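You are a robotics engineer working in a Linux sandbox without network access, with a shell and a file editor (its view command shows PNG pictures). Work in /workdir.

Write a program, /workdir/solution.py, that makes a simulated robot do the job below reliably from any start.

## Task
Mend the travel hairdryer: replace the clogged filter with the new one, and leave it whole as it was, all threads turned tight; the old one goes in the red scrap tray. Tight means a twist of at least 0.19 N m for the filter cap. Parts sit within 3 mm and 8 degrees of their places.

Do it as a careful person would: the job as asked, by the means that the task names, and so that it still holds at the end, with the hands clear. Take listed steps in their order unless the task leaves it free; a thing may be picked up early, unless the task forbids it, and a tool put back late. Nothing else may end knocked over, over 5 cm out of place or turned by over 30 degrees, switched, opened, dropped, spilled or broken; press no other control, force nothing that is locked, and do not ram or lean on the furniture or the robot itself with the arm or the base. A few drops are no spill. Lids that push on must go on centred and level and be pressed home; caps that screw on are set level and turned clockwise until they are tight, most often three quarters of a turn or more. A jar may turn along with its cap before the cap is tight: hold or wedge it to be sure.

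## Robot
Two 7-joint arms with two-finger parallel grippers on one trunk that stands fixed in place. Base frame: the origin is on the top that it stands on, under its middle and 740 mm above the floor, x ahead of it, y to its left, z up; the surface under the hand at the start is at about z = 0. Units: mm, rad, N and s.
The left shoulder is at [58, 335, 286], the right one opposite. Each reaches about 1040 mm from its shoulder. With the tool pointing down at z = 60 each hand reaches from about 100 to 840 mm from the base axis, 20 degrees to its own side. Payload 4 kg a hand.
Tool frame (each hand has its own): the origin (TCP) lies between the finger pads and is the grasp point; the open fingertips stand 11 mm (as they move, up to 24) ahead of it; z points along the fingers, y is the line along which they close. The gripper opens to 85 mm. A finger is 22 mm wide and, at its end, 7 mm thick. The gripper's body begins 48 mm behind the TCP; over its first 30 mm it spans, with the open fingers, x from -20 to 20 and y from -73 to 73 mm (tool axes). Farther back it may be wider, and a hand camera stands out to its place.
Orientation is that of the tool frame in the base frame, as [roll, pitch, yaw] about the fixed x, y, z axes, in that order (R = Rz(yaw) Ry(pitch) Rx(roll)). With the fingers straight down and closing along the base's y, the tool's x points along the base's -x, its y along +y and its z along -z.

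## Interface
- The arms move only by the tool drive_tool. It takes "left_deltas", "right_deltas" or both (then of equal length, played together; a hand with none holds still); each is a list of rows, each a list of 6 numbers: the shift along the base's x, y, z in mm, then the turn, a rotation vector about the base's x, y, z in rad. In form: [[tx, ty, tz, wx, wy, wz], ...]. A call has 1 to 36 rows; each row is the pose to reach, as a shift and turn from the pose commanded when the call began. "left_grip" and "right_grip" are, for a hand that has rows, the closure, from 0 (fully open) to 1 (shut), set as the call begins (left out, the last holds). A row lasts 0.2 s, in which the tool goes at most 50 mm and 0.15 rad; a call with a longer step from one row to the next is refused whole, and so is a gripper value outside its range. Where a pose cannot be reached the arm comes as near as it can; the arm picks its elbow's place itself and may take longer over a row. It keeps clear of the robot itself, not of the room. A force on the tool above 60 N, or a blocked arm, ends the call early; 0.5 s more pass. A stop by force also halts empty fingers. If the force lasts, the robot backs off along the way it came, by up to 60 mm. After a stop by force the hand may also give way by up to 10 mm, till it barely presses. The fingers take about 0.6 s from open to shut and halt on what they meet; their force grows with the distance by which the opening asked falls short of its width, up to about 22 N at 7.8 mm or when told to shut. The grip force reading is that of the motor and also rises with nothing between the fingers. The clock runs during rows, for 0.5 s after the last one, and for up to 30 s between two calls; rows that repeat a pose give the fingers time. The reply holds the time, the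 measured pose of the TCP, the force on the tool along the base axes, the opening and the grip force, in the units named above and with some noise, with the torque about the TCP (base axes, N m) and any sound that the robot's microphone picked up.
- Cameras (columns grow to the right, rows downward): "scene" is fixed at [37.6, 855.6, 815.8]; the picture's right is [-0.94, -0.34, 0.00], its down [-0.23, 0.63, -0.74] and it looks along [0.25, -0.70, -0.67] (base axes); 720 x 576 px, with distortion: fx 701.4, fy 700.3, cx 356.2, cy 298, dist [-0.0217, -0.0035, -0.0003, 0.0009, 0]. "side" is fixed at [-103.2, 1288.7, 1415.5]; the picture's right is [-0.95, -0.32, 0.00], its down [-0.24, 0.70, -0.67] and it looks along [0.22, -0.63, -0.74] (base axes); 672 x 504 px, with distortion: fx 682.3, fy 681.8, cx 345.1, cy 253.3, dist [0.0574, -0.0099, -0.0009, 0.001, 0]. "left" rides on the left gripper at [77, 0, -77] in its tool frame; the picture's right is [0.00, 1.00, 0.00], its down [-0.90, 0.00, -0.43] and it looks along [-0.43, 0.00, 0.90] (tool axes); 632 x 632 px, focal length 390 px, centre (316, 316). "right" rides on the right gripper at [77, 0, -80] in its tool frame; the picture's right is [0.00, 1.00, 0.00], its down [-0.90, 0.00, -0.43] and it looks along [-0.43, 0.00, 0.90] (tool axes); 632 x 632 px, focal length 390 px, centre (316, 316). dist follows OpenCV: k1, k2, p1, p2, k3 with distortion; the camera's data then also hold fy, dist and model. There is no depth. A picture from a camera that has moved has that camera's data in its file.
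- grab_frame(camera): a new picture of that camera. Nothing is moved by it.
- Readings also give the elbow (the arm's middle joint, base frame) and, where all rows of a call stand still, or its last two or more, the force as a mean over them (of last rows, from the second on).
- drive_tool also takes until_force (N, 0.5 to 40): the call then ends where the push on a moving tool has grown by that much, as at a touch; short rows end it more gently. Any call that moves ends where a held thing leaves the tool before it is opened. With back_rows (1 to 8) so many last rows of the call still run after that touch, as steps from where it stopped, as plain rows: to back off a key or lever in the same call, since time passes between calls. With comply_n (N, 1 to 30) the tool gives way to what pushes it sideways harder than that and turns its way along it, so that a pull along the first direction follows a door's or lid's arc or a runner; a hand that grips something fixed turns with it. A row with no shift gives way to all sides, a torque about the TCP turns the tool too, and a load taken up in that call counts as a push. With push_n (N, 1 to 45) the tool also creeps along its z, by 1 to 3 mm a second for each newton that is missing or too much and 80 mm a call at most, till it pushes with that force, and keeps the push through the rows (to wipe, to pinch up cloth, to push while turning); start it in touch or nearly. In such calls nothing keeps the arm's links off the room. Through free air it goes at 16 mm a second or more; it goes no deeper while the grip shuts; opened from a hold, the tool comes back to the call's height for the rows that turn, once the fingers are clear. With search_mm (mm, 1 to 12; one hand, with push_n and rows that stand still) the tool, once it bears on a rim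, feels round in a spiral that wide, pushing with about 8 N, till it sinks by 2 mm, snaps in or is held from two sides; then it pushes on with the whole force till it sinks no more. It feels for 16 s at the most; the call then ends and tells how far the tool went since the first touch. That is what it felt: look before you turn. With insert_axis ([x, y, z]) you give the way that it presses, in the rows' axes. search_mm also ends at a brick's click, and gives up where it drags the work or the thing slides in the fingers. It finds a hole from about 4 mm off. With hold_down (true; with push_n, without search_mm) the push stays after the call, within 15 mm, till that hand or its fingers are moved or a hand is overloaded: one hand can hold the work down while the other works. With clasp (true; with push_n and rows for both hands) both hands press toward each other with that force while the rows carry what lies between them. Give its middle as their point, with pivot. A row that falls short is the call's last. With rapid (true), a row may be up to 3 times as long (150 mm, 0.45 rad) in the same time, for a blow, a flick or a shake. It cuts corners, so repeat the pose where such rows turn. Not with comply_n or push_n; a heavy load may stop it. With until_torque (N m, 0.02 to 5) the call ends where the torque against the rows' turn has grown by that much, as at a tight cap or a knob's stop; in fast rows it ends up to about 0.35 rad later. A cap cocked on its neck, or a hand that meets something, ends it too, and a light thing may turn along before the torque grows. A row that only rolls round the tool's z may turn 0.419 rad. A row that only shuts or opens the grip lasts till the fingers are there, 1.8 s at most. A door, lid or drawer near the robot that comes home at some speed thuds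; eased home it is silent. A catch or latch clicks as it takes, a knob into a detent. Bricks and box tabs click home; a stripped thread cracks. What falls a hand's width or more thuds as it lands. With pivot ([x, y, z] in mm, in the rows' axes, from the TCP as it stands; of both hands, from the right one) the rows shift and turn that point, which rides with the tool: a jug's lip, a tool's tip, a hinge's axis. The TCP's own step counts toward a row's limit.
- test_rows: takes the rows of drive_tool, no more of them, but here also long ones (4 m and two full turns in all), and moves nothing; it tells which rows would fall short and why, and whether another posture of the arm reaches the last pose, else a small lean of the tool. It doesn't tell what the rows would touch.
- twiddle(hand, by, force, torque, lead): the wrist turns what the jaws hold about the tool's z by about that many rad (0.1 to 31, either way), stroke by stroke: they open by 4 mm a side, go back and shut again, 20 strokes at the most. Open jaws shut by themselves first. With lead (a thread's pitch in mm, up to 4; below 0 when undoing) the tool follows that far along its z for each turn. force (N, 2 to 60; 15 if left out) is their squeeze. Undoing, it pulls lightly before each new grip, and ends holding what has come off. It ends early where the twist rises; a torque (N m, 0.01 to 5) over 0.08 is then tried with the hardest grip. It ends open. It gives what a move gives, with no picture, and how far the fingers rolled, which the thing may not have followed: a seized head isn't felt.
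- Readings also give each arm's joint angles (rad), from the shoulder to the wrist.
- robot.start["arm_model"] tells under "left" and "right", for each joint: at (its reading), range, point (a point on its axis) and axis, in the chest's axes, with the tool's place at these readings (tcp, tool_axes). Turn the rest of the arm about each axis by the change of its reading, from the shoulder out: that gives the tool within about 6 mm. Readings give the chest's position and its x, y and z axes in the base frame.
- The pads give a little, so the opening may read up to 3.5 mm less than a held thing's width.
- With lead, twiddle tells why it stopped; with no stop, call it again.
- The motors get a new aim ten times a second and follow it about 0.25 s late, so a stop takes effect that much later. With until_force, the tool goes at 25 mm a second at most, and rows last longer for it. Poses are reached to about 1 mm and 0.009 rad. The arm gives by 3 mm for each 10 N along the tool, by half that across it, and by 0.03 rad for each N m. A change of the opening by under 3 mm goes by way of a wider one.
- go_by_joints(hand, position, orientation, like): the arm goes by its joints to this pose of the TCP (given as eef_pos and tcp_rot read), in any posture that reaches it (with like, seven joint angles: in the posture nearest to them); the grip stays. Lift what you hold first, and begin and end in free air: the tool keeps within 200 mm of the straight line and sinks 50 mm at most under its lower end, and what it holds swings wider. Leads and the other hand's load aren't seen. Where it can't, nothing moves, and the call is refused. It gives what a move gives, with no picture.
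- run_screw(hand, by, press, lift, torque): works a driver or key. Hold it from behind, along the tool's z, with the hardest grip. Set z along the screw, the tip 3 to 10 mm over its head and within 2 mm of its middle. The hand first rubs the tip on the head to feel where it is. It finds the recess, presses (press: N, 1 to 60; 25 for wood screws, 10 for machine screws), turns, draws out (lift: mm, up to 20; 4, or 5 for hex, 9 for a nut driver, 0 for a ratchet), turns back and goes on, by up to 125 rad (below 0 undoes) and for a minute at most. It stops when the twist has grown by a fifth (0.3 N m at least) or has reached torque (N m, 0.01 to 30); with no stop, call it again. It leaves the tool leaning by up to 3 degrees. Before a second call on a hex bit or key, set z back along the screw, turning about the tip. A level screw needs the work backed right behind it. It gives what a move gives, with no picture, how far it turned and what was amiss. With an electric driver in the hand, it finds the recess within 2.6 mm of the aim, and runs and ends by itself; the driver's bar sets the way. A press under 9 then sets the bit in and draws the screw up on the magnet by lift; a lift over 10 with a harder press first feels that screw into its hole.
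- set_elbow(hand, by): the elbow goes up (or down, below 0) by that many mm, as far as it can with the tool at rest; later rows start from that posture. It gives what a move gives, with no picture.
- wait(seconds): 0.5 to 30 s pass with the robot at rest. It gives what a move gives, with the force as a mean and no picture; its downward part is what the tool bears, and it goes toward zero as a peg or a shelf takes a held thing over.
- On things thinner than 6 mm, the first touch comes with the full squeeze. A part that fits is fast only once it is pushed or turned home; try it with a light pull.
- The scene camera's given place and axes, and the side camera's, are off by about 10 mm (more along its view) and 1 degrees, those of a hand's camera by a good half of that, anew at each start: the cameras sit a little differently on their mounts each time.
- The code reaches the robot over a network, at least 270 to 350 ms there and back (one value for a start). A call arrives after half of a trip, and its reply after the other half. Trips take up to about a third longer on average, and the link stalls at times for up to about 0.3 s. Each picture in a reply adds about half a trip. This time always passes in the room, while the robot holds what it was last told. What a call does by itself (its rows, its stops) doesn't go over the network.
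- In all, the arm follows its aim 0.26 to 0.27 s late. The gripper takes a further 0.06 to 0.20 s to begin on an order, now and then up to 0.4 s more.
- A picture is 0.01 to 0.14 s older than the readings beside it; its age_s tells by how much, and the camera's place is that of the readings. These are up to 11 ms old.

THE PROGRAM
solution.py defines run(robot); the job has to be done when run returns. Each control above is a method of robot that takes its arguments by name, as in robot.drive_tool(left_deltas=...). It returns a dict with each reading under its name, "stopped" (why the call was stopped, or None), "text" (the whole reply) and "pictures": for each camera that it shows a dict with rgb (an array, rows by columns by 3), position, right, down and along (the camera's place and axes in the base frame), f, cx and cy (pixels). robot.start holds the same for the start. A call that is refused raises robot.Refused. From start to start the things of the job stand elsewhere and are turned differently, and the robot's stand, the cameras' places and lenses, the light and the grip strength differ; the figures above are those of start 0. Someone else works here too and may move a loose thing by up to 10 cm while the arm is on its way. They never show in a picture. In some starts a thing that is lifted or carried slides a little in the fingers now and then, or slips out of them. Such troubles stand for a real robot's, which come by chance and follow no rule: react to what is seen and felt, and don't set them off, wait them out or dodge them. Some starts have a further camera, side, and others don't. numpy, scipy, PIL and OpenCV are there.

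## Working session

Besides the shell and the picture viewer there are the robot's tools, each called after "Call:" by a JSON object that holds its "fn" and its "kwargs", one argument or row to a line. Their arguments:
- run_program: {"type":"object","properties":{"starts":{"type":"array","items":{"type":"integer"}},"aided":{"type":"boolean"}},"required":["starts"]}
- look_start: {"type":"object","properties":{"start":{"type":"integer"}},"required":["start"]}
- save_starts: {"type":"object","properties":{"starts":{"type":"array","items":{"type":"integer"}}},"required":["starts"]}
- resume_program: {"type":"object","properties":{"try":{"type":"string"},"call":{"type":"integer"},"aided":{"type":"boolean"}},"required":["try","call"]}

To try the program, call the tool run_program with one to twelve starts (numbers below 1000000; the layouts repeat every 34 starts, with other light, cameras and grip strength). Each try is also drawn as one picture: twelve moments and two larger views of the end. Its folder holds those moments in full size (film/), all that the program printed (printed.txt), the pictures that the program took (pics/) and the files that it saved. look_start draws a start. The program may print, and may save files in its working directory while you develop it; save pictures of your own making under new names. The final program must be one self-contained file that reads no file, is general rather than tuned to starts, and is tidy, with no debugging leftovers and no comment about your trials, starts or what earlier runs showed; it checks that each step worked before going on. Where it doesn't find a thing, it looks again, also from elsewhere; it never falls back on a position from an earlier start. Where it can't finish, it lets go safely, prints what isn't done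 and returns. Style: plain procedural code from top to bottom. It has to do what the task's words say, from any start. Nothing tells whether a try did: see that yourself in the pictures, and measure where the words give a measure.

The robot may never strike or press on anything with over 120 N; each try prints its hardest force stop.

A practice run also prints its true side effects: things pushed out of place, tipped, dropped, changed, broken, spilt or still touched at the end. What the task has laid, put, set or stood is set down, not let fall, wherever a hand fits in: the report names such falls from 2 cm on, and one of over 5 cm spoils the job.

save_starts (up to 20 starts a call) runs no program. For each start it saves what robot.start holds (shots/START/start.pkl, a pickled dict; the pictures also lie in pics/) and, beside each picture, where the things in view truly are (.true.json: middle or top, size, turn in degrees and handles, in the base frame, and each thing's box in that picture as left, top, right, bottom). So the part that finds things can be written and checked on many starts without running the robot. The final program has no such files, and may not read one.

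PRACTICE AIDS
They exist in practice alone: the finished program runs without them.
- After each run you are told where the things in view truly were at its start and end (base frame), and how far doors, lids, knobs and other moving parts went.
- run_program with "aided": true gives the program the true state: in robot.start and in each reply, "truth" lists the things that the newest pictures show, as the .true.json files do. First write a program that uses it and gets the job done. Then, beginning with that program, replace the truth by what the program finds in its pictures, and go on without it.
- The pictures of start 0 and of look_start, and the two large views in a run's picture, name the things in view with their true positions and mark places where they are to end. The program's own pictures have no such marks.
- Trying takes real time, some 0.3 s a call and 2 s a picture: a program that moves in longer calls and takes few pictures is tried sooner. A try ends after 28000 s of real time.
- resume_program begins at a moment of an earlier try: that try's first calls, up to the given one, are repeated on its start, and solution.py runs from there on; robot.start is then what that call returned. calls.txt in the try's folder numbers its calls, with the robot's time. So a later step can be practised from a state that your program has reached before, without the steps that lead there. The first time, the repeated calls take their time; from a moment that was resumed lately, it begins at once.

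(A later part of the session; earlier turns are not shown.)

```bash
cd /workdir; ls; wc -l aided.py; cat aided.py
```

```text
__pycache__
aided.py
devlib.py
gm.py
gp.py
kin.py
mont.py
my
pics
runs
shots
solution.py
start0
summ.py
summ2.py
353 aided.py
import pickle
from types import SimpleNamespace
import numpy as np
from scipy.spatial.transform import Rotation

HANDS = ("left", "right")
CARRY_Z = 220.0
SURVEY_Z = 400.0
FILTER = dict(name="new filter", radius=19.0, height=22.0, grip_z=32.0)
OLD = dict(name="clogged filter", radius=19.0, height=22.0, grip_z=32.0)
CAP = dict(name="filter cap", radius=28.5, height=31.5, grip_z=26.0)
job = SimpleNamespace()

class Stop(Exception): pass

def wrap(a): return (a + np.pi) % (2 * np.pi) - np.pi
def unit(a): return np.array([np.cos(a), np.sin(a)])
def frame(yaw, lean=0.0): return Rotation.from_euler("xyz", [np.pi, lean, yaw]).as_matrix()
def angles(R):
    return np.arctan2(R[1, 1], R[0, 1]) + np.pi / 2, np.arcsin(-R[2, 0])
def measured(hand):
    return np.array(job.reply[hand + "_eef_pos"], float), Rotation.from_euler("xyz", job.reply[hand + "_tcp_rot"]).as_matrix()
def width(hand): return job.reply[hand + "_gripper_width"]
def log(tag, hand):
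    r = job.reply
    extra = [l for l in r['text'].split('\n') if not l.startswith(('left_','right_','chest','t:','truth','stopped')) and 'allow a turn' not in l]
    print(f"{r['t']:6.1f} {tag} {hand} p{r[hand+'_eef_pos']} r{r[hand+'_tcp_rot']} F{r[hand+'_wrist_force']} w{r[hand+'_gripper_width']} q{r[hand+'_joint angles']}", r['stopped'] or '', extra or '')

def rows_to(hand, poses):
    p0, R0 = job.aim[hand]
    return [[*(p - p0), *Rotation.from_matrix(R @ R0.T).as_rotvec()] for p, R in poses]

def drive(hand, poses, grip=None, **options):
    for i in range(0, len(poses), 36):
        part = poses[i:i + 36]
        args = {hand + "_deltas": [[float(v) for v in r] for r in rows_to(hand, part)], **options}
        if grip is not None: args[hand + "_grip"] = float(grip)
        job.reply = job.robot.drive_tool(**args)
        log('drive', hand)
        p, R = measured(hand)
        off = np.linalg.norm(p - part[-1][0]) > 5 or Rotation.from_matrix(R @ part[-1][1].T).magnitude() > 0.03
        if job.reply["stopped"] or off:
            job.aim[hand] = (p, R)
            return False
        job.aim[hand] = part[-1]
    return True

def line(a, b, step=40.0, turn=0.13):
    shift, spin = b[0] - a[0], Rotation.from_matrix(b[1] @ a[1].T).as_rotvec()
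    n = max(1, int(np.ceil(max(np.linalg.norm(shift) / step, np.linalg.norm(spin) / turn))))
    return [(a[0] + shift * k, Rotation.from_rotvec(spin * k).as_matrix() @ a[1]) for k in np.arange(1, n + 1) / n]

def move(hand, p, R=None, step=40.0, **options):
    R = job.aim[hand][1] if R is None else R
    return drive(hand, line(job.aim[hand], (np.array(p, float), R), step), **options)

def polar(hand, p, R):
    d = p[:2] - job.shoulder[hand][:2]
    az = np.arctan2(d[1], d[0])
    yaw, lean = angles(R)
    return np.array([az, np.linalg.norm(d), p[2], wrap(yaw - az), lean])

def route(hand, p, R):
    p0, R0 = job.aim[hand]
    a = (np.r_[p0[:2], max(p0[2], CARRY_Z)], R0)
    b = (np.r_[p[:2], max(p[2], CARRY_Z)], R)
    poses = line((p0, R0), a) if p0[2] < CARRY_Z - 2 else []
    u, v = polar(hand, *a), polar(hand, *b)
    d = v - u
    n = int(np.ceil(max(np.linalg.norm([d[0] * max(u[1], v[1]), d[1], d[2]]) / 40, np.hypot(d[0] + d[3], d[4]) / 0.125, 1)))
    for k in np.arange(1, n + 1) / n:
        az, r, z, roll, lean = u + d * k
        poses.append((np.r_[job.shoulder[hand][:2] + r * unit(az), z], frame(az + roll, lean)))
    if p[2] < CARRY_Z - 2: poses += line(b, (p, R))
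    return poses

def can_reach(hand, poses):
    poses = poses[::-1][::max(1, int(np.ceil(len(poses) / 30)))][::-1]
    r = job.robot.test_rows(**{hand + "_deltas": [[float(v) for v in r] for r in rows_to(hand, poses)]})
    ok = "fall short" not in r["text"]
    if not ok: print('   test:', r['text'][:200])
    return ok

def travel(hand, p, R, **options):
    return drive(hand, route(hand, np.array(p, float), R), **options)

def set_opening(hand, mm):
    drive(hand, [job.aim[hand]] * 4, grip=float(np.clip(1 - mm / 85, 0, 1)))

def settle(hand, p, R, tolerance=0.45):
    p = np.array(p, float)
    move(hand, p, R)
    for _ in range(4):
        err = p - measured(hand)[0]
        if np.linalg.norm(err[:2]) < tolerance: break
        drive(hand, [(job.aim[hand][0] + 0.8 * err, R)] * 2)

def in_range(hand, p, R):
    d = p - 309.5 * R[:, 2] - job.shoulder[hand]
    return 255 < np.linalg.norm(d) < 715

def hand_points(opening):
    h = opening / 2
    pts = [(x, s * y, z) for x in (-11, 0, 11) for s in (-1, 1) for y, z in ((h, 21), (h + 8, 21), (h + 10, 0), (h + 16, -15))]
    pts += [(x, s * y, z) for x in (-20, 20) for s in (-1, 1) for y, z in ((h + 24, -30), (63 + h / 4, -48), (63 + h / 4, -78), (30, -48))]
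    pts += [(*(r * unit(a)), z) for a in np.arange(12) * np.pi / 6 for r, z in ((40, -75), (42, -105), (45, -140), (46, -190), (46, -240))]
    pts += [(x, y, z) for x in (55, 80, 105) for y in (-20, 20) for z in (-65, -100)]
    pts += [(x, y, z) for x in (45, 90) for y in (-45, 0, 45) for z in (-145, -175)]
    return np.array(pts, float)

def gap(points, obstacles):
    best = np.full(len(points), 1e3)
    for a, b, radius, top in obstacles:
        ab = b - a
        k = np.clip((points[:, :2] - a) @ ab / max(ab @ ab, 1e-9), 0, 1)
        side = np.linalg.norm(points[:, :2] - a - k[:, None] * ab, axis=1) - radius
        over = points[:, 2] - top
        best = np.minimum(best, np.where((side > 0) & (over > 0), np.hypot(side, over), np.maximum(side, over)))
    return best

def obstacles(skip=None):
    c, u = job.dryer, unit(job.handle)
    out = [(c, c, 33, 170), (c, c + 145 * u, 24, 146), (c, c + 85 * u, 48, 10), (np.zeros(2), np.zeros(2), 70, 200)]
    out += [(s[:2], s[:2], 55, 340) for s in job.shoulder.values()]
    t, yaw = job.tray
    corners = [t + 54 * i * unit(yaw) + 41 * j * unit(yaw + np.pi / 2) for i, j in ((1, 1), (1, -1), (-1, -1), (-1, 1))]
    out += [(corners[i], corners[i - 1], 2, 25) for i in range(4)]
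    for th in (FILTER, CAP):
        if th is not skip and th['name'] in job.place:
            out.append((job.place[th['name']], job.place[th['name']], th['radius'], th['height']))
    return out

def poses_at(p, opening, hands, skip=None, leans=(0, 8, -8, 16, -16, 24, -24, 32, -32)):
    pts, obs, found = hand_points(opening), obstacles(skip), []
    for hand in hands:
        az = polar(hand, p, frame(0))[0]
        for lean in np.radians(leans):
            for roll in np.radians(np.arange(-135, 136, 15)):
                R = frame(az + roll, lean)
                if not (in_range(hand, p, R) and in_range(hand, np.r_[p[:2], CARRY_Z], R)): continue
                room = gap(p + pts @ R.T, obs).min()
                if room < 4: continue
                cost = (hand != job.worker) * 30 + (lean != 0) * 20 + abs(lean) * 20 + max(0, 20 - room) * 2 + abs(roll) * 2 + 3 * np.cos(az + roll)
                found.append((cost, hand, R, room))
    return sorted(found, key=lambda c: c[0])

def snap(cam, tag):
    r = job.robot.grab_frame(camera=cam)
    pic = r["pictures"][cam]
    T = {t['name']: t for t in r.get('truth', [])}
    job.truth.update(T)
    job.n += 1
    info = dict(tag=tag, cam=cam, truth=T, pose=measured(cam) if cam in HANDS else None, width=width(cam) if cam in HANDS else None)
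    pickle.dump((pic, info), open(f'g{job.n:03d}_{tag}.pkl', 'wb'))
    print('   snap', job.n, tag, [(n, T[n]['centre'], T[n].get('tilt')) for n in ('new filter', 'clogged filter', 'filter cap') if n in T], T.get('scrap tray', {}).get('top'))
    return pic, T

def perch(hand, azimuth, radius=260.0):
    az = np.radians(azimuth) * (1 if hand == "left" else -1)
    return travel(hand, np.r_[job.shoulder[hand][:2] + radius * unit(az), SURVEY_Z], frame(az))

def use(hand):
    other = HANDS[hand == "left"]
    if job.parked.get(other) is not True:
        perch(other, 90 if other == 'left' else 0)
    job.parked = {other: True}

def free_spot(near):
    obs = obstacles()
    best = []
    for x in np.arange(0, job.dryer[0] + 170, 10):
        for y in np.arange(job.dryer[1] - 270, job.dryer[1] + 30, 10):
            p = np.array([x, y, 25.])
            if not (in_range(job.worker, p, frame(0)) and in_range(job.worker, p + [0, 0, 200], frame(0))): continue
            room = gap(np.array([[x, y, 0.]]), obs)[0]
            if room > 45 and np.linalg.norm(p[:2] - job.tray[0]) > 90 and min(np.linalg.norm(p[:2] - s[:2]) for s in job.shoulder.values()) > 200:
                best.append((np.linalg.norm(p[:2] - near) * 0.1 - min(room, 80), x, y))
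    return np.array(min(best)[1:])

def choose(p, opening, hands, skip=None, **kw):
    for cost, hand, R, room in poses_at(p, opening, hands, skip, **kw)[:25]:
        use(hand)
        if can_reach(hand, route(hand, p, R)):
            print('   pose', hand, np.round(np.degrees(angles(R))), 'room', round(room), 'cost', round(cost))
            return hand, R
    raise Stop(f'no pose for {p}')

def holding(hand, th): return abs(width(hand) - 2 * th['radius']) < 5

def lower(hand, z_from, z_to):
    p = job.aim[hand][0]
    move(hand, [*p[:2], z_from])
    return not move(hand, [*p[:2], z_to], step=2.0, until_force=4)

def let_go(hand, th):
    set_opening(hand, 2 * th['radius'] + 14)
    p = job.aim[hand][0]
    move(hand, p + [0, 0, 55], step=20)
    snap(hand, 'left_' + th['name'][:3])

def put_down(hand, th):
    spot = free_spot(job.dryer)
    print('spot', spot)
    p = np.r_[spot, th['grip_z']]
    lean = angles(job.aim[hand][1])[1]
    _, R = choose(p, 2 * th['radius'] + 14, [hand], th, leans=[np.degrees(lean) if abs(lean) > 0.06 else 0])
    travel(hand, [*spot, CARRY_Z], R)
    if not holding(hand, th): return
    snap(hand, 'spot_' + th['name'][:3])
    lower(hand, th['grip_z'] + 20, th['grip_z'] - 14)
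    job.place[th['name']] = spot
    let_go(hand, th)

def fetch(th):
    for attempt in range(8):
        t = job.truth[th['name']]
        if t['tilt'] > 20 or t['centre'][2] > 40 or t['centre'][2] < 0: raise Stop(f'tumbled {t}')
        xy = np.array(t['centre'][:2])
        job.place[th['name']] = xy
        opening = min(85, 2 * th['radius'] + 18)
        hand, R = choose(np.r_[xy, th['grip_z']], opening, HANDS, th)
        travel(hand, [*xy, CARRY_Z], R, grip=0)
        snap(hand, 'far_' + th['name'][:3])
        if np.linalg.norm(np.array(job.truth[th['name']]['centre'][:2]) - xy) > 3: print('MOVED'); continue
        move(hand, [*xy, th['grip_z'] + 45], grip=1 - opening / 85)
        snap(hand, 'near_' + th['name'][:3])
        if np.linalg.norm(np.array(job.truth[th['name']]['centre'][:2]) - xy) > 3: print('MOVED'); continue
        settle(hand, [*xy, th['grip_z'] + 25], R, 0.8)
        move(hand, job.aim[hand][0] - [0, 0, 25], step=4, until_force=5)
        set_opening(hand, 0)
        snap(hand, 'grip_' + th['name'][:3])
        move(hand, job.aim[hand][0] + [0, 0, 25], step=10)
        if not holding(hand, th): lost(hand, th); continue
        del job.place[th['name']]
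        if th is OLD or hand == job.worker and abs(angles(R)[1]) < 0.01: return hand
        put_down(hand, th)
    raise Stop('fetch')

def lost(hand, th):
    print('LOST', th['name'], job.reply['stopped'])
    job.robot.wait(seconds=2)
    snap(hand, 'lost'); snap('scene', 'lost')
    p, R = job.aim[hand]
    move(hand, [*p[:2], max(p[2], CARRY_Z + 30)], grip=0)
    snap(hand, 'lost')
    move(hand, job.aim[hand][0], frame(angles(R)[0] + (1 if polar(hand, p, R)[3] < 0 else -1)))
    snap(hand, 'lost')

def axis():
    for n in ('new filter', 'clogged filter', 'filter cap'):
        c = job.truth[n]['centre']
        if 140 < c[2] < 153: return np.array(c[:2])
    return job.dryer

def run(robot):
    job.robot, job.reply, job.n = robot, robot.start, 0
    job.aim = {h: measured(h) for h in HANDS}
    job.shoulder = {h: np.array([60., 330. * s, 286.]) for h, s in zip(HANDS, (1, -1))}
    job.truth = {t['name']: t for t in robot.start['truth']}
    job.parked, job.place = {}, {}
    try: work()
    except Stop as e: print('STOP', e)

def work():
    robot = job.robot
    use('left')
    for az in (-45, 0, 45, 90):
        perch('left', az); snap('left', 'survey')
    job.parked['left'] = True
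    snap('scene', 'scene')
    job.dryer, job.handle = np.array(job.truth['filter cap']['centre'][:2]), 0.0
    t = job.truth['scrap tray']; job.tray = (np.array(t['top'][:2]), np.radians(t['yaw']))
    job.place['new filter'] = np.array(job.truth['new filter']['centre'][:2])
    hand = job.worker = max(HANDS, key=lambda h: in_range(h, np.r_[job.dryer, 160], frame(0)) * 1000 - abs(np.linalg.norm(job.dryer - job.shoulder[h][:2]) - 520) * (h == 'left'))
    use(hand)
    az = polar(hand, np.r_[job.dryer, 0], frame(0))[0]
    side = 1 if hand == 'left' else -1
    mid = az + side * (0.9 if hand == 'right' else 0)
    for d, z, sh in ((0, 285, 0), (-1.3, 215, 0), (-0.4, 225, -45), (1.3, 215, 0), (0.4, 190, 0)):
        travel(hand, [*(job.dryer + sh * unit(mid + d)), z], frame(mid + d)); snap(hand, 'calib')
    R = frame(mid)
    settle(hand, [*job.dryer, 185], R)
    move(hand, job.aim[hand][0] - [0, 0, 24], step=4, until_force=5)
    for k in range(4):
        job.reply = robot.twiddle(hand=hand, by=-16, force=25, lead=-3); log('twiddle', hand)
        job.aim[hand] = measured(hand)
        if 'come off' in str(job.reply['stopped']): break
    snap(hand, 'off')
    move(hand, job.aim[hand][0] + [0, 0, 30], step=5)
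    move(hand, [*job.aim[hand][0][:2], CARRY_Z + 10], frame(angles(job.aim[hand][1])[0]))
    snap(hand, 'held_cap')
    if holding(hand, CAP): put_down(hand, CAP)
    if CAP['name'] not in job.place: lost(hand, CAP)
    for d in (1.0, 0):
        travel(hand, [*job.dryer, 205], frame(mid + d), grip=0); snap(hand, 'old')
    job.dryer = axis()
    settle(hand, [*job.dryer, 190], R)
    set_opening(hand, 54)
    move(hand, job.aim[hand][0] - [0, 0, 20], step=4, until_force=5)
    set_opening(hand, 0)
    snap(hand, 'grip_old')
    move(hand, job.aim[hand][0] + [0, 0, 12], step=3)
    move(hand, [*job.dryer, CARRY_Z + 10])
    snap(hand, 'held_old')
    for attempt in range(5):
        if not holding(hand, OLD):
            lost(hand, OLD); hand = fetch(OLD)
        t = job.truth['scrap tray']; job.tray = (np.array(t['top'][:2]), np.radians(t['yaw']))
        p = np.r_[job.tray[0], 36]
        _, Rt = choose(p, 50, [hand])
        travel(hand, [*p[:2], CARRY_Z], Rt)
        if not holding(hand, OLD): continue
        snap(hand, 'tray')
        move(hand, [*p[:2], 90])
        if not holding(hand, OLD): continue
        snap(hand, 'tray')
        if np.linalg.norm(np.array(job.truth['scrap tray']['top'][:2]) - p[:2]) > 3: print('MOVED'); continue
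        lower(hand, 60, 20)
        let_go(hand, OLD)
        break
    move(hand, [*p[:2], CARRY_Z], grip=0); snap(hand, 'tray_done')
    hand = job.worker; use(hand)
    for d in (1.0, 0):
        travel(hand, [*job.dryer, 200], frame(mid + d), grip=0); snap(hand, 'well')
    for th, bottom in ((FILTER, 138), (CAP, 141)):
        for attempt in range(4):
            fetch(th)
            travel(hand, [*(job.dryer - 35 * unit(mid)), 230], R)
            if not holding(hand, th): lost(hand, th); continue
            snap(hand, 'aim_' + th['name'][:3])
            off = np.array(job.truth[th['name']]['centre']) - measured(hand)[0]
            print('in hand', np.round(R.T @ off, 1), job.truth[th['name']]['tilt'])
            job.dryer = axis()
            move(hand, [*job.dryer, 215])
            if not holding(hand, th): lost(hand, th); continue
            for dx, dy in ((0, 0), (1, 0), (-1, 0), (0, 1), (0, -1), (1.5, 1.5), (-1.5, -1.5), (1.5, -1.5), (-1.5, 1.5)):
                settle(hand, [job.dryer[0] + dx, job.dryer[1] + dy, (148 if th is FILTER else 164) + th['grip_z']], R)
                move(hand, [*job.aim[hand][0][:2], 130 + th['grip_z']], step=1.5, until_force=4)
                snap(hand, 'in_' + th['name'][:3])
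                if th is CAP or job.truth[th['name']]['centre'][2] < 152: break
            break
        if th is FILTER:
            let_go(hand, th)
            for d in (1.0, 0):
                travel(hand, [*job.dryer, 205], frame(mid + d), grip=0); snap(hand, 'seated')
    for k in range(3):
        job.reply = robot.twiddle(hand=hand, by=18, force=25, lead=3, torque=0.35); log('twiddle', hand)
        job.aim[hand] = measured(hand)
        if job.reply['stopped']: break
    move(hand, job.aim[hand][0] + [0, 0, 55], step=10, grip=0)
    for d in (1.0, 0):
        travel(hand, [*job.dryer, 215], frame(mid + d), grip=0); snap(hand, 'closed')
    perch(hand, 0)
```

```bash
cd /workdir; cat runs/009_start4/printed.txt | cut -c1-220 | head -80; ls runs/009_start4
```

```text
   6.0 drive right p[320.7, -328.2, 399.1] r[-3.14, 0.002, 0.0] F[-0.1, 0.3, -0.2] w85.4 q[0.597, -0.162, 0.485, 1.693, 0.073, 1.593, -0.115]  
  13.3 drive left p[244.0, 146.9, 400.0] r[-3.135, 0.002, -0.787] F[-1.1, 0.0, 0.1] w85.3 q[0.494, -0.127, -0.243, 1.674, -0.024, 1.593, 0.051]  
   snap 1 survey [('new filter', [328.0, 190.0, 11.0], 0), ('clogged filter', [203.0, 303.0, 149.0], 0), ('filter cap', [203.0, 303.0, 151.0], 0)] [153.0, 185.0, 4.0]
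  16.2 drive left p[318.2, 331.2, 399.9] r[3.142, 0.0, 0.002] F[0.2, -0.5, 0.8] w85.3 q[0.15, -0.138, 0.131, 1.688, 0.019, 1.592, -0.021]  
   snap 2 survey [('new filter', [328.0, 190.0, 11.0], 0), ('clogged filter', [203.0, 303.0, 149.0], 0), ('filter cap', [203.0, 303.0, 151.0], 0)] [153.0, 185.0, 4.0]
  19.1 drive left p[242.5, 513.1, 400.1] r[-3.14, 0.002, 0.785] F[0.2, 0.3, 0.8] w85.3 q[-0.183, -0.169, 0.489, 1.695, 0.08, 1.599, -0.117]  
   snap 3 survey [('new filter', [328.0, 190.0, 11.0], 0), ('clogged filter', [203.0, 303.0, 149.0], 0), ('filter cap', [203.0, 303.0, 151.0], 0)] [153.0, 185.0, 4.0]
  21.9 drive left p[60.2, 589.4, 399.8] r[3.138, -0.002, 1.571] F[0.5, 0.9, 0.5] w85.3 q[-0.456, -0.265, 0.829, 1.703, 0.192, 1.616, -0.295]  
   snap 4 survey [('new filter', [328.0, 190.0, 11.0], 0), ('clogged filter', [203.0, 303.0, 149.0], 0), ('filter cap', [203.0, 303.0, 151.0], 0)] [153.0, 185.0, 4.0]
   snap 5 scene [('new filter', [328.0, 190.0, 11.0], 0), ('clogged filter', [203.0, 303.0, 149.0], 0), ('filter cap', [203.0, 303.0, 151.0], 0)] [153.0, 185.0, 4.0]
  29.5 drive right p[202.4, 301.9, 286.6] r[3.138, 0.003, 0.445] F[0.4, 0.6, 0.2] w85.4 q[1.379, 0.944, 0.161, 0.424, -0.133, 1.782, -0.867]  
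   snap 6 calib [('new filter', [328.0, 190.0, 11.0], 0), ('clogged filter', [203.0, 303.0, 149.0], 0), ('filter cap', [203.0, 303.0, 151.0], 0)] [153.0, 185.0, 4.0]
  33.2 drive right p[202.1, 302.6, 216.0] r[3.14, -0.002, -0.852] F[-0.1, -0.7, 0.3] w85.4 q[1.47, 0.929, 0.387, 0.709, -0.305, 1.545, -2.072]  
   snap 7 calib [('new filter', [328.0, 190.0, 11.0], 0), ('clogged filter', [203.0, 303.0, 149.0], 0), ('filter cap', [203.0, 303.0, 151.0], 0)] [153.0, 185.0, 4.0]
  37.0 drive right p[171.4, 302.7, 223.3] r[3.14, -0.002, -0.229] F[-0.5, 0.1, -0.2] w85.4 q[1.484, 0.899, 0.271, 0.731, -0.209, 1.532, -1.532]  ['right hand out of reach, approached as far as the arm can: row 8 (row 8: 
   snap 8 calib [('new filter', [328.0, 190.0, 11.0], 0), ('clogged filter', [203.0, 303.0, 149.0], 0), ('filter cap', [203.0, 303.0, 151.0], 0)] [153.0, 185.0, 4.0]
  41.7 drive right p[204.1, 301.9, 214.4] r[-3.136, 0.007, 1.753] F[0.0, -0.1, -0.4] w85.4 q[1.311, 0.932, -0.108, 0.686, 0.084, 1.534, 0.374]  
   snap 9 calib [('new filter', [328.0, 190.0, 11.0], 0), ('clogged filter', [203.0, 303.0, 149.0], 0), ('filter cap', [203.0, 303.0, 151.0], 0)] [153.0, 185.0, 4.0]
  45.2 drive right p[203.0, 301.8, 190.2] r[-3.136, 0.003, 0.85] F[0.2, -0.2, -1.8] w85.4 q[1.37, 0.923, 0.082, 0.773, -0.072, 1.449, -0.464]  
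   snap 10 calib [('new filter', [328.0, 190.0, 11.0], 0), ('clogged filter', [203.0, 303.0, 149.0], 0), ('filter cap', [203.0, 303.0, 151.0], 0)] [153.0, 185.0, 4.0]
  47.4 drive right p[203.0, 302.2, 184.5] r[-3.138, 0.005, 0.451] F[-0.1, 0.8, -0.4] w85.4 q[1.396, 0.927, 0.154, 0.787, -0.131, 1.435, -0.834]  
  48.6 drive right p[204.0, 302.7, 185.2] r[-3.138, 0.005, 0.452] F[0.0, -0.5, -0.3] w85.4 q[1.395, 0.929, 0.154, 0.78, -0.129, 1.44, -0.833]  
  49.8 drive right p[203.1, 303.5, 185.2] r[-3.138, 0.005, 0.452] F[0.1, -0.5, -0.4] w85.4 q[1.396, 0.93, 0.154, 0.777, -0.129, 1.442, -0.834]  
  51.1 drive right p[202.5, 302.8, 185.4] r[-3.138, 0.003, 0.452] F[-0.2, -0.4, -0.7] w85.4 q[1.398, 0.929, 0.154, 0.782, -0.129, 1.438, -0.834]  
  52.4 drive right p[202.5, 302.8, 185.2] r[-3.138, 0.005, 0.452] F[0.1, 0.1, 0.2] w85.4 q[1.398, 0.929, 0.154, 0.782, -0.129, 1.438, -0.834]  
  54.4 drive right p[203.8, 302.6, 161.3] r[-3.138, 0.005, 0.452] F[0.2, 0.4, -0.3] w85.4 q[1.396, 0.942, 0.15, 0.831, -0.129, 1.377, -0.829]  
 120.9 twiddle right p[202.9, 302.9, 171.8] r[-3.142, 0.0, 2.213] F[-0.9, -0.4, -0.5] w56.8 q[1.239, 0.962, -0.318, 0.794, 0.262, 1.415, 0.747] it has come off its thread and is still held ['fingers rolled: -11.188', 'st
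   snap 11 off [('new filter', [328.0, 190.0, 11.0], 0), ('clogged filter', [203.0, 302.0, 149.0], 0), ('filter cap', [203.0, 302.0, 160.0], 0)] [153.0, 185.0, 4.0]
 123.5 drive right p[202.0, 302.3, 201.1] r[-3.141, 0.0, 2.215] F[-0.6, 0.2, 0.4] w56.8 q[1.248, 0.944, -0.319, 0.733, 0.258, 1.492, 0.754]  
 124.7 drive right p[203.1, 302.7, 229.8] r[-3.141, 0.002, 2.215] F[0.9, -0.1, -0.4] w56.8 q[1.257, 0.941, -0.318, 0.646, 0.255, 1.58, 0.768]  
   snap 12 held_cap [('new filter', [328.0, 190.0, 11.0], 0), ('clogged filter', [203.0, 302.0, 149.0], 0), ('filter cap', [204.0, 302.0, 218.0], 0)] [153.0, 185.0, 4.0]
spot [270. 103.]
   pose right [139.  -0.] room 38 cost 0
 129.2 drive right p[268.1, 102.2, 221.6] r[-3.137, -0.002, 2.429] F[0.3, -0.1, -0.9] w56.8 q[0.841, 0.522, -0.436, 1.499, 0.227, 1.176, 1.115]  
   snap 13 spot_fil [('new filter', [328.0, 190.0, 11.0], 0), ('clogged filter', [203.0, 302.0, 149.0], 0), ('filter cap', [269.0, 102.0, 210.0], 0)] [153.0, 185.0, 4.0]
 131.5 drive right p[267.7, 103.2, 45.0] r[-3.142, 0.0, 2.429] F[-0.4, 0.1, -0.4] w56.8 q[0.901, 0.771, -0.346, 1.714, 0.367, 0.721, 0.995]  
 134.7 drive right p[269.0, 103.5, 27.7] r[-3.142, 0.0, 2.429] F[-0.3, 0.2, 1.3] w56.8 q[0.908, 0.803, -0.332, 1.719, 0.382, 0.682, 0.986] stopped in row 12 (right hand): the force on the tool changed by as much as was a
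 136.7 drive right p[269.0, 103.5, 27.7] r[-3.142, 0.0, 2.429] F[0.7, 1.0, 0.1] w71.3 q[0.908, 0.803, -0.332, 1.719, 0.382, 0.682, 0.984]  
 138.2 drive right p[270.0, 102.5, 83.6] r[3.14, 0.0, 2.429] F[0.6, -0.4, -0.5] w71.3 q[0.873, 0.707, -0.382, 1.688, 0.34, 0.813, 1.021]  
   snap 14 left_fil [('new filter', [328.0, 190.0, 11.0], 0), ('clogged filter', [203.0, 302.0, 149.0], 0), ('filter cap', [270.0, 103.0, 16.0], 0)] [153.0, 185.0, 4.0]
 142.1 drive right p[203.8, 302.3, 205.9] r[-3.138, 0.002, 1.452] F[-0.2, 0.6, 0.8] w85.3 q[1.281, 0.934, -0.195, 0.719, 0.154, 1.499, 0.042]  
   snap 15 old [('new filter', [328.0, 190.0, 11.0], 0), ('clogged filter', [203.0, 302.0, 149.0], 0), ('filter cap', [270.0, 103.0, 16.0], 0)] [153.0, 185.0, 4.0]
 145.5 drive right p[204.5, 302.4, 205.3] r[-3.14, 0.0, 0.45] F[0.1, 0.7, 0.4] w85.3 q[1.339, 0.922, -0.017, 0.731, 0.012, 1.487, -0.899]  
   snap 16 old [('new filter', [328.0, 190.0, 11.0], 0), ('clogged filter', [203.0, 302.0, 149.0], 0), ('filter cap', [270.0, 103.0, 16.0], 0)] [153.0, 185.0, 4.0]
 147.1 drive right p[203.7, 301.5, 189.7] r[-3.14, 0.0, 0.452] F[0.2, -0.2, 0.0] w85.3 q[1.339, 0.923, -0.017, 0.777, 0.014, 1.44, -0.899]  
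 148.3 drive right p[203.0, 301.9, 190.4] r[-3.14, 0.0, 0.452] F[0.1, -0.1, -0.4] w85.3 q[1.339, 0.923, -0.017, 0.773, 0.014, 1.443, -0.901]  
 150.3 drive right p[203.1, 301.8, 190.3] r[-3.14, 0.0, 0.452] F[0.2, -0.3, 0.2] w54.6 q[1.339, 0.923, -0.017, 0.773, 0.014, 1.443, -0.901]  
 152.2 drive right p[203.9, 301.3, 169.1] r[-3.14, 0.0, 0.452] F[-0.4, 0.0, -0.3] w54.6 q[1.337, 0.934, -0.019, 0.82, 0.014, 1.386, -0.899]  
 154.2 drive right p[203.8, 301.3, 169.5] r[-3.14, 0.0, 0.452] F[-0.4, 0.7, -0.1] w38.6 q[1.337, 0.934, -0.019, 0.82, 0.014, 1.386, -0.899]  
   snap 17 grip_old [('new filter', [328.0, 190.0, 11.0], 0), ('clogged filter', [203.0, 301.0, 149.0], 1), ('filter cap', [270.0, 103.0, 16.0], 0)] [153.0, 185.0, 4.0]
 156.3 drive right p[203.7, 302.1, 181.3] r[-3.14, 0.0, 0.452] F[-0.7, -0.1, -0.1] w38.6 q[1.339, 0.93, -0.019, 0.791, 0.014, 1.421, -0.899]  
 157.6 drive right p[205.5, 301.5, 229.3] r[-3.14, 0.0, 0.452] F[0.0, -0.4, 0.0] w38.6 q[1.337, 0.916, -0.017, 0.665, 0.012, 1.559, -0.895]  
   snap 18 held_old [('new filter', [328.0, 190.0, 11.0], 0), ('clogged filter', [205.0, 302.0, 209.0], 1), ('filter cap', [270.0, 103.0, 16.0], 0)] [153.0, 185.0, 4.0]
   test: right hand would fall short: row 15, 16, 17, 18, 19, 20, 21, 22, 23, 24, 25, 26 (row 15: the arm would meet the other arm; short by 6.0 mm and 0.122 rad; another posture of the arm reaches the last po
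   pose right [155.   0.] room 17 cost 5
 162.8 drive right p[165.3, 216.0, 222.2] r[3.14, 0.002, 2.106] F[0.3, -0.2, 0.1] w38.6 q[1.175, 0.688, -0.398, 1.197, 0.26, 1.306, 0.548]  ['right hand out of reach, approached as far as the arm can: row 15 (row 15: the
   snap 19 tray [('new filter', [328.0, 190.0, 11.0], 0), ('clogged filter', [166.0, 216.0, 202.0], 1), ('filter cap', [270.0, 103.0, 16.0], 0)] [153.0, 185.0, 4.0]
 164.4 drive right p[165.3, 216.0, 222.1] r[-3.141, 0.002, 2.106] F[-0.2, 0.1, -0.7] w38.6 q[1.176, 0.688, -0.398, 1.197, 0.258, 1.306, 0.548]  ['right hand out of reach, approached as far as the arm can: row 1 (row 1: t
   snap 20 tray [('new filter', [328.0, 190.0, 11.0], 0), ('clogged filter', [166.0, 216.0, 202.0], 1), ('filter cap', [270.0, 103.0, 16.0], 0)] [153.0, 185.0, 4.0]
 165.9 drive right p[165.3, 216.0, 222.0] r[-3.141, 0.002, 2.106] F[0.5, -0.7, -0.7] w38.6 q[1.176, 0.688, -0.398, 1.197, 0.258, 1.306, 0.548]  ['right hand out of reach, approached as far as the arm can: row 1 (row 1: t
 167.3 drive right p[165.3, 216.0, 222.0] r[-3.141, 0.002, 2.106] F[0.5, 0.0, -0.2] w38.6 q[1.176, 0.688, -0.398, 1.197, 0.258, 1.306, 0.548]  ['right hand out of reach, approached as far as the arm can: row 2 (row 2: th
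 169.2 drive right p[165.3, 216.0, 222.0] r[-3.142, 0.002, 2.115] F[-0.5, -0.1, -0.2] w51.9 q[1.175, 0.688, -0.4, 1.197, 0.26, 1.306, 0.555]  ['heard: thud']
 170.6 drive right p[163.7, 216.3, 276.2] r[-3.142, 0.002, 2.115] F[0.0, 0.2, 0.9] w51.9 q[1.185, 0.658, -0.408, 1.073, 0.248, 1.457, 0.572]  
   snap 21 left_clo [('new filter', [328.0, 190.0, 11.0], 0), ('clogged filter', [167.0, 213.0, 15.0], 0), ('filter cap', [270.0, 103.0, 16.0], 0)] [153.0, 185.0, 4.0]
 172.6 drive right p[152.5, 185.2, 219.2] r[3.14, 0.002, 2.115] F[-1.0, 0.4, 0.2] w84.9 q[1.157, 0.616, -0.414, 1.342, 0.251, 1.236, 0.531]  
   snap 22 tray_done [('new filter', [328.0, 190.0, 11.0], 0), ('clogged filter', [167.0, 213.0, 15.0], 0), ('filter cap', [270.0, 103.0, 16.0], 0)] [153.0, 185.0, 4.0]
 175.3 drive right p[201.5, 302.4, 199.1] r[-3.14, 0.002, 1.452] F[0.4, 0.4, 0.8] w84.9 q[1.276, 0.937, -0.225, 0.737, 0.18, 1.482, 0.026]  
   snap 23 well [('new filter', [328.0, 190.0, 11.0], 0), ('clogged filter', [167.0, 213.0, 15.0], 0), ('filter cap', [270.0, 103.0, 16.0], 0)] [153.0, 185.0, 4.0]
 178.7 drive right p[202.7, 303.5, 199.7] r[-3.138, 0.0, 0.454] F[0.3, -0.6, 0.2] w84.9 q[1.332, 0.923, -0.045, 0.745, 0.035, 1.47, -0.908]  
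   snap 24 well [('new filter', [328.0, 190.0, 11.0], 0), ('clogged filter', [167.0, 213.0, 15.0], 0), ('filter cap', [270.0, 103.0, 16.0], 0)] [153.0, 185.0, 4.0]
   pose right [-72.  -0.] room 40 cost 6
 183.8 drive right p[328.5, 191.4, 221.2] r[3.14, 0.0, -1.262] F[0.1, -0.2, 0.7] w84.9 q[1.237, 0.735, 0.309, 1.073, -0.209, 1.363, -2.222]  
   snap 25 far_new [('new filter', [328.0, 190.0, 11.0], 0), ('clogged filter', [167.0, 213.0, 15.0], 0), ('filter cap', [270.0, 103.0, 16.0], 0)] [153.0, 185.0, 4.0]
 185.9 drive right p[330.1, 192.1, 76.9] r[3.14, -0.002, -1.258] F[0.6, -0.2, 0.8] w55.9 q[1.244, 0.887, 0.302, 1.269, -0.271, 1.028, -2.164]  
   snap 26 near_new [('new filter', [328.0, 190.0, 11.0], 0), ('clogged filter', [167.0, 213.0, 15.0], 0), ('filter cap', [270.0, 103.0, 16.0], 0)] [153.0, 185.0, 4.0]
 187.5 drive right p[329.4, 192.1, 57.4] r[3.14, -0.002, -1.258] F[0.2, 0.1, 0.7] w55.9 q[1.243, 0.911, 0.295, 1.285, -0.279, 0.988, -2.159]  
 188.7 drive right p[328.2, 189.4, 57.0] r[3.14, -0.002, -1.258] F[0.0, -0.2, -0.2] w55.9 q[1.244, 0.906, 0.295, 1.299, -0.279, 0.979, -2.159]  
 191.0 drive right p[327.3, 190.2, 31.8] r[3.14, -0.003, -1.258] F[0.7, 0.4, -0.9] w55.9 q[1.243, 0.944, 0.288, 1.311, -0.29, 0.93, -2.152]  
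 193.0 drive right p[327.4, 190.2, 32.3] r[3.14, -0.002, -1.258] F[0.0, 0.1, -0.2] w38.0 q[1.243, 0.942, 0.288, 1.311, -0.29, 0.93, -2.152]  
   snap 27 grip_new [('new filter', [327.0, 190.0, 11.0], 0), ('clogged filter', [167.0, 213.0, 15.0], 0), ('filter cap', [270.0, 103.0, 16.0], 0)] [153.0, 185.0, 4.0]
calls.txt
film
film.png
g001_survey.pkl
g002_survey.pkl
g003_survey.pkl
g004_survey.pkl
g005_scene.pkl
g006_calib.pkl
g007_calib.pkl
g008_calib.pkl
g009_calib.pkl
g010_calib.pkl
g011_off.pkl
g012_held_cap.pkl
g013_spot_fil.pkl
g014_left_fil.pkl
g015_old.pkl
g016_old.pkl
g017_grip_old.pkl
g018_held_old.pkl
g019_tray.pkl
g020_tray.pkl
g021_left_clo.pkl
g022_tray_done.pkl
g023_well.pkl
g024_well.pkl
g025_far_new.pkl
g026_near_new.pkl
g027_grip_new.pkl
g028_aim_new.pkl
g029_in_new.pkl
g030_left_new.pkl
g031_seated.pkl
g032_seated.pkl
g033_far_fil.pkl
g034_near_fil.pkl
g035_grip_fil.pkl
g036_aim_fil.pkl
g037_in_fil.pkl
g038_closed.pkl
g039_closed.pkl
pics
printed.txt
solution.py
```

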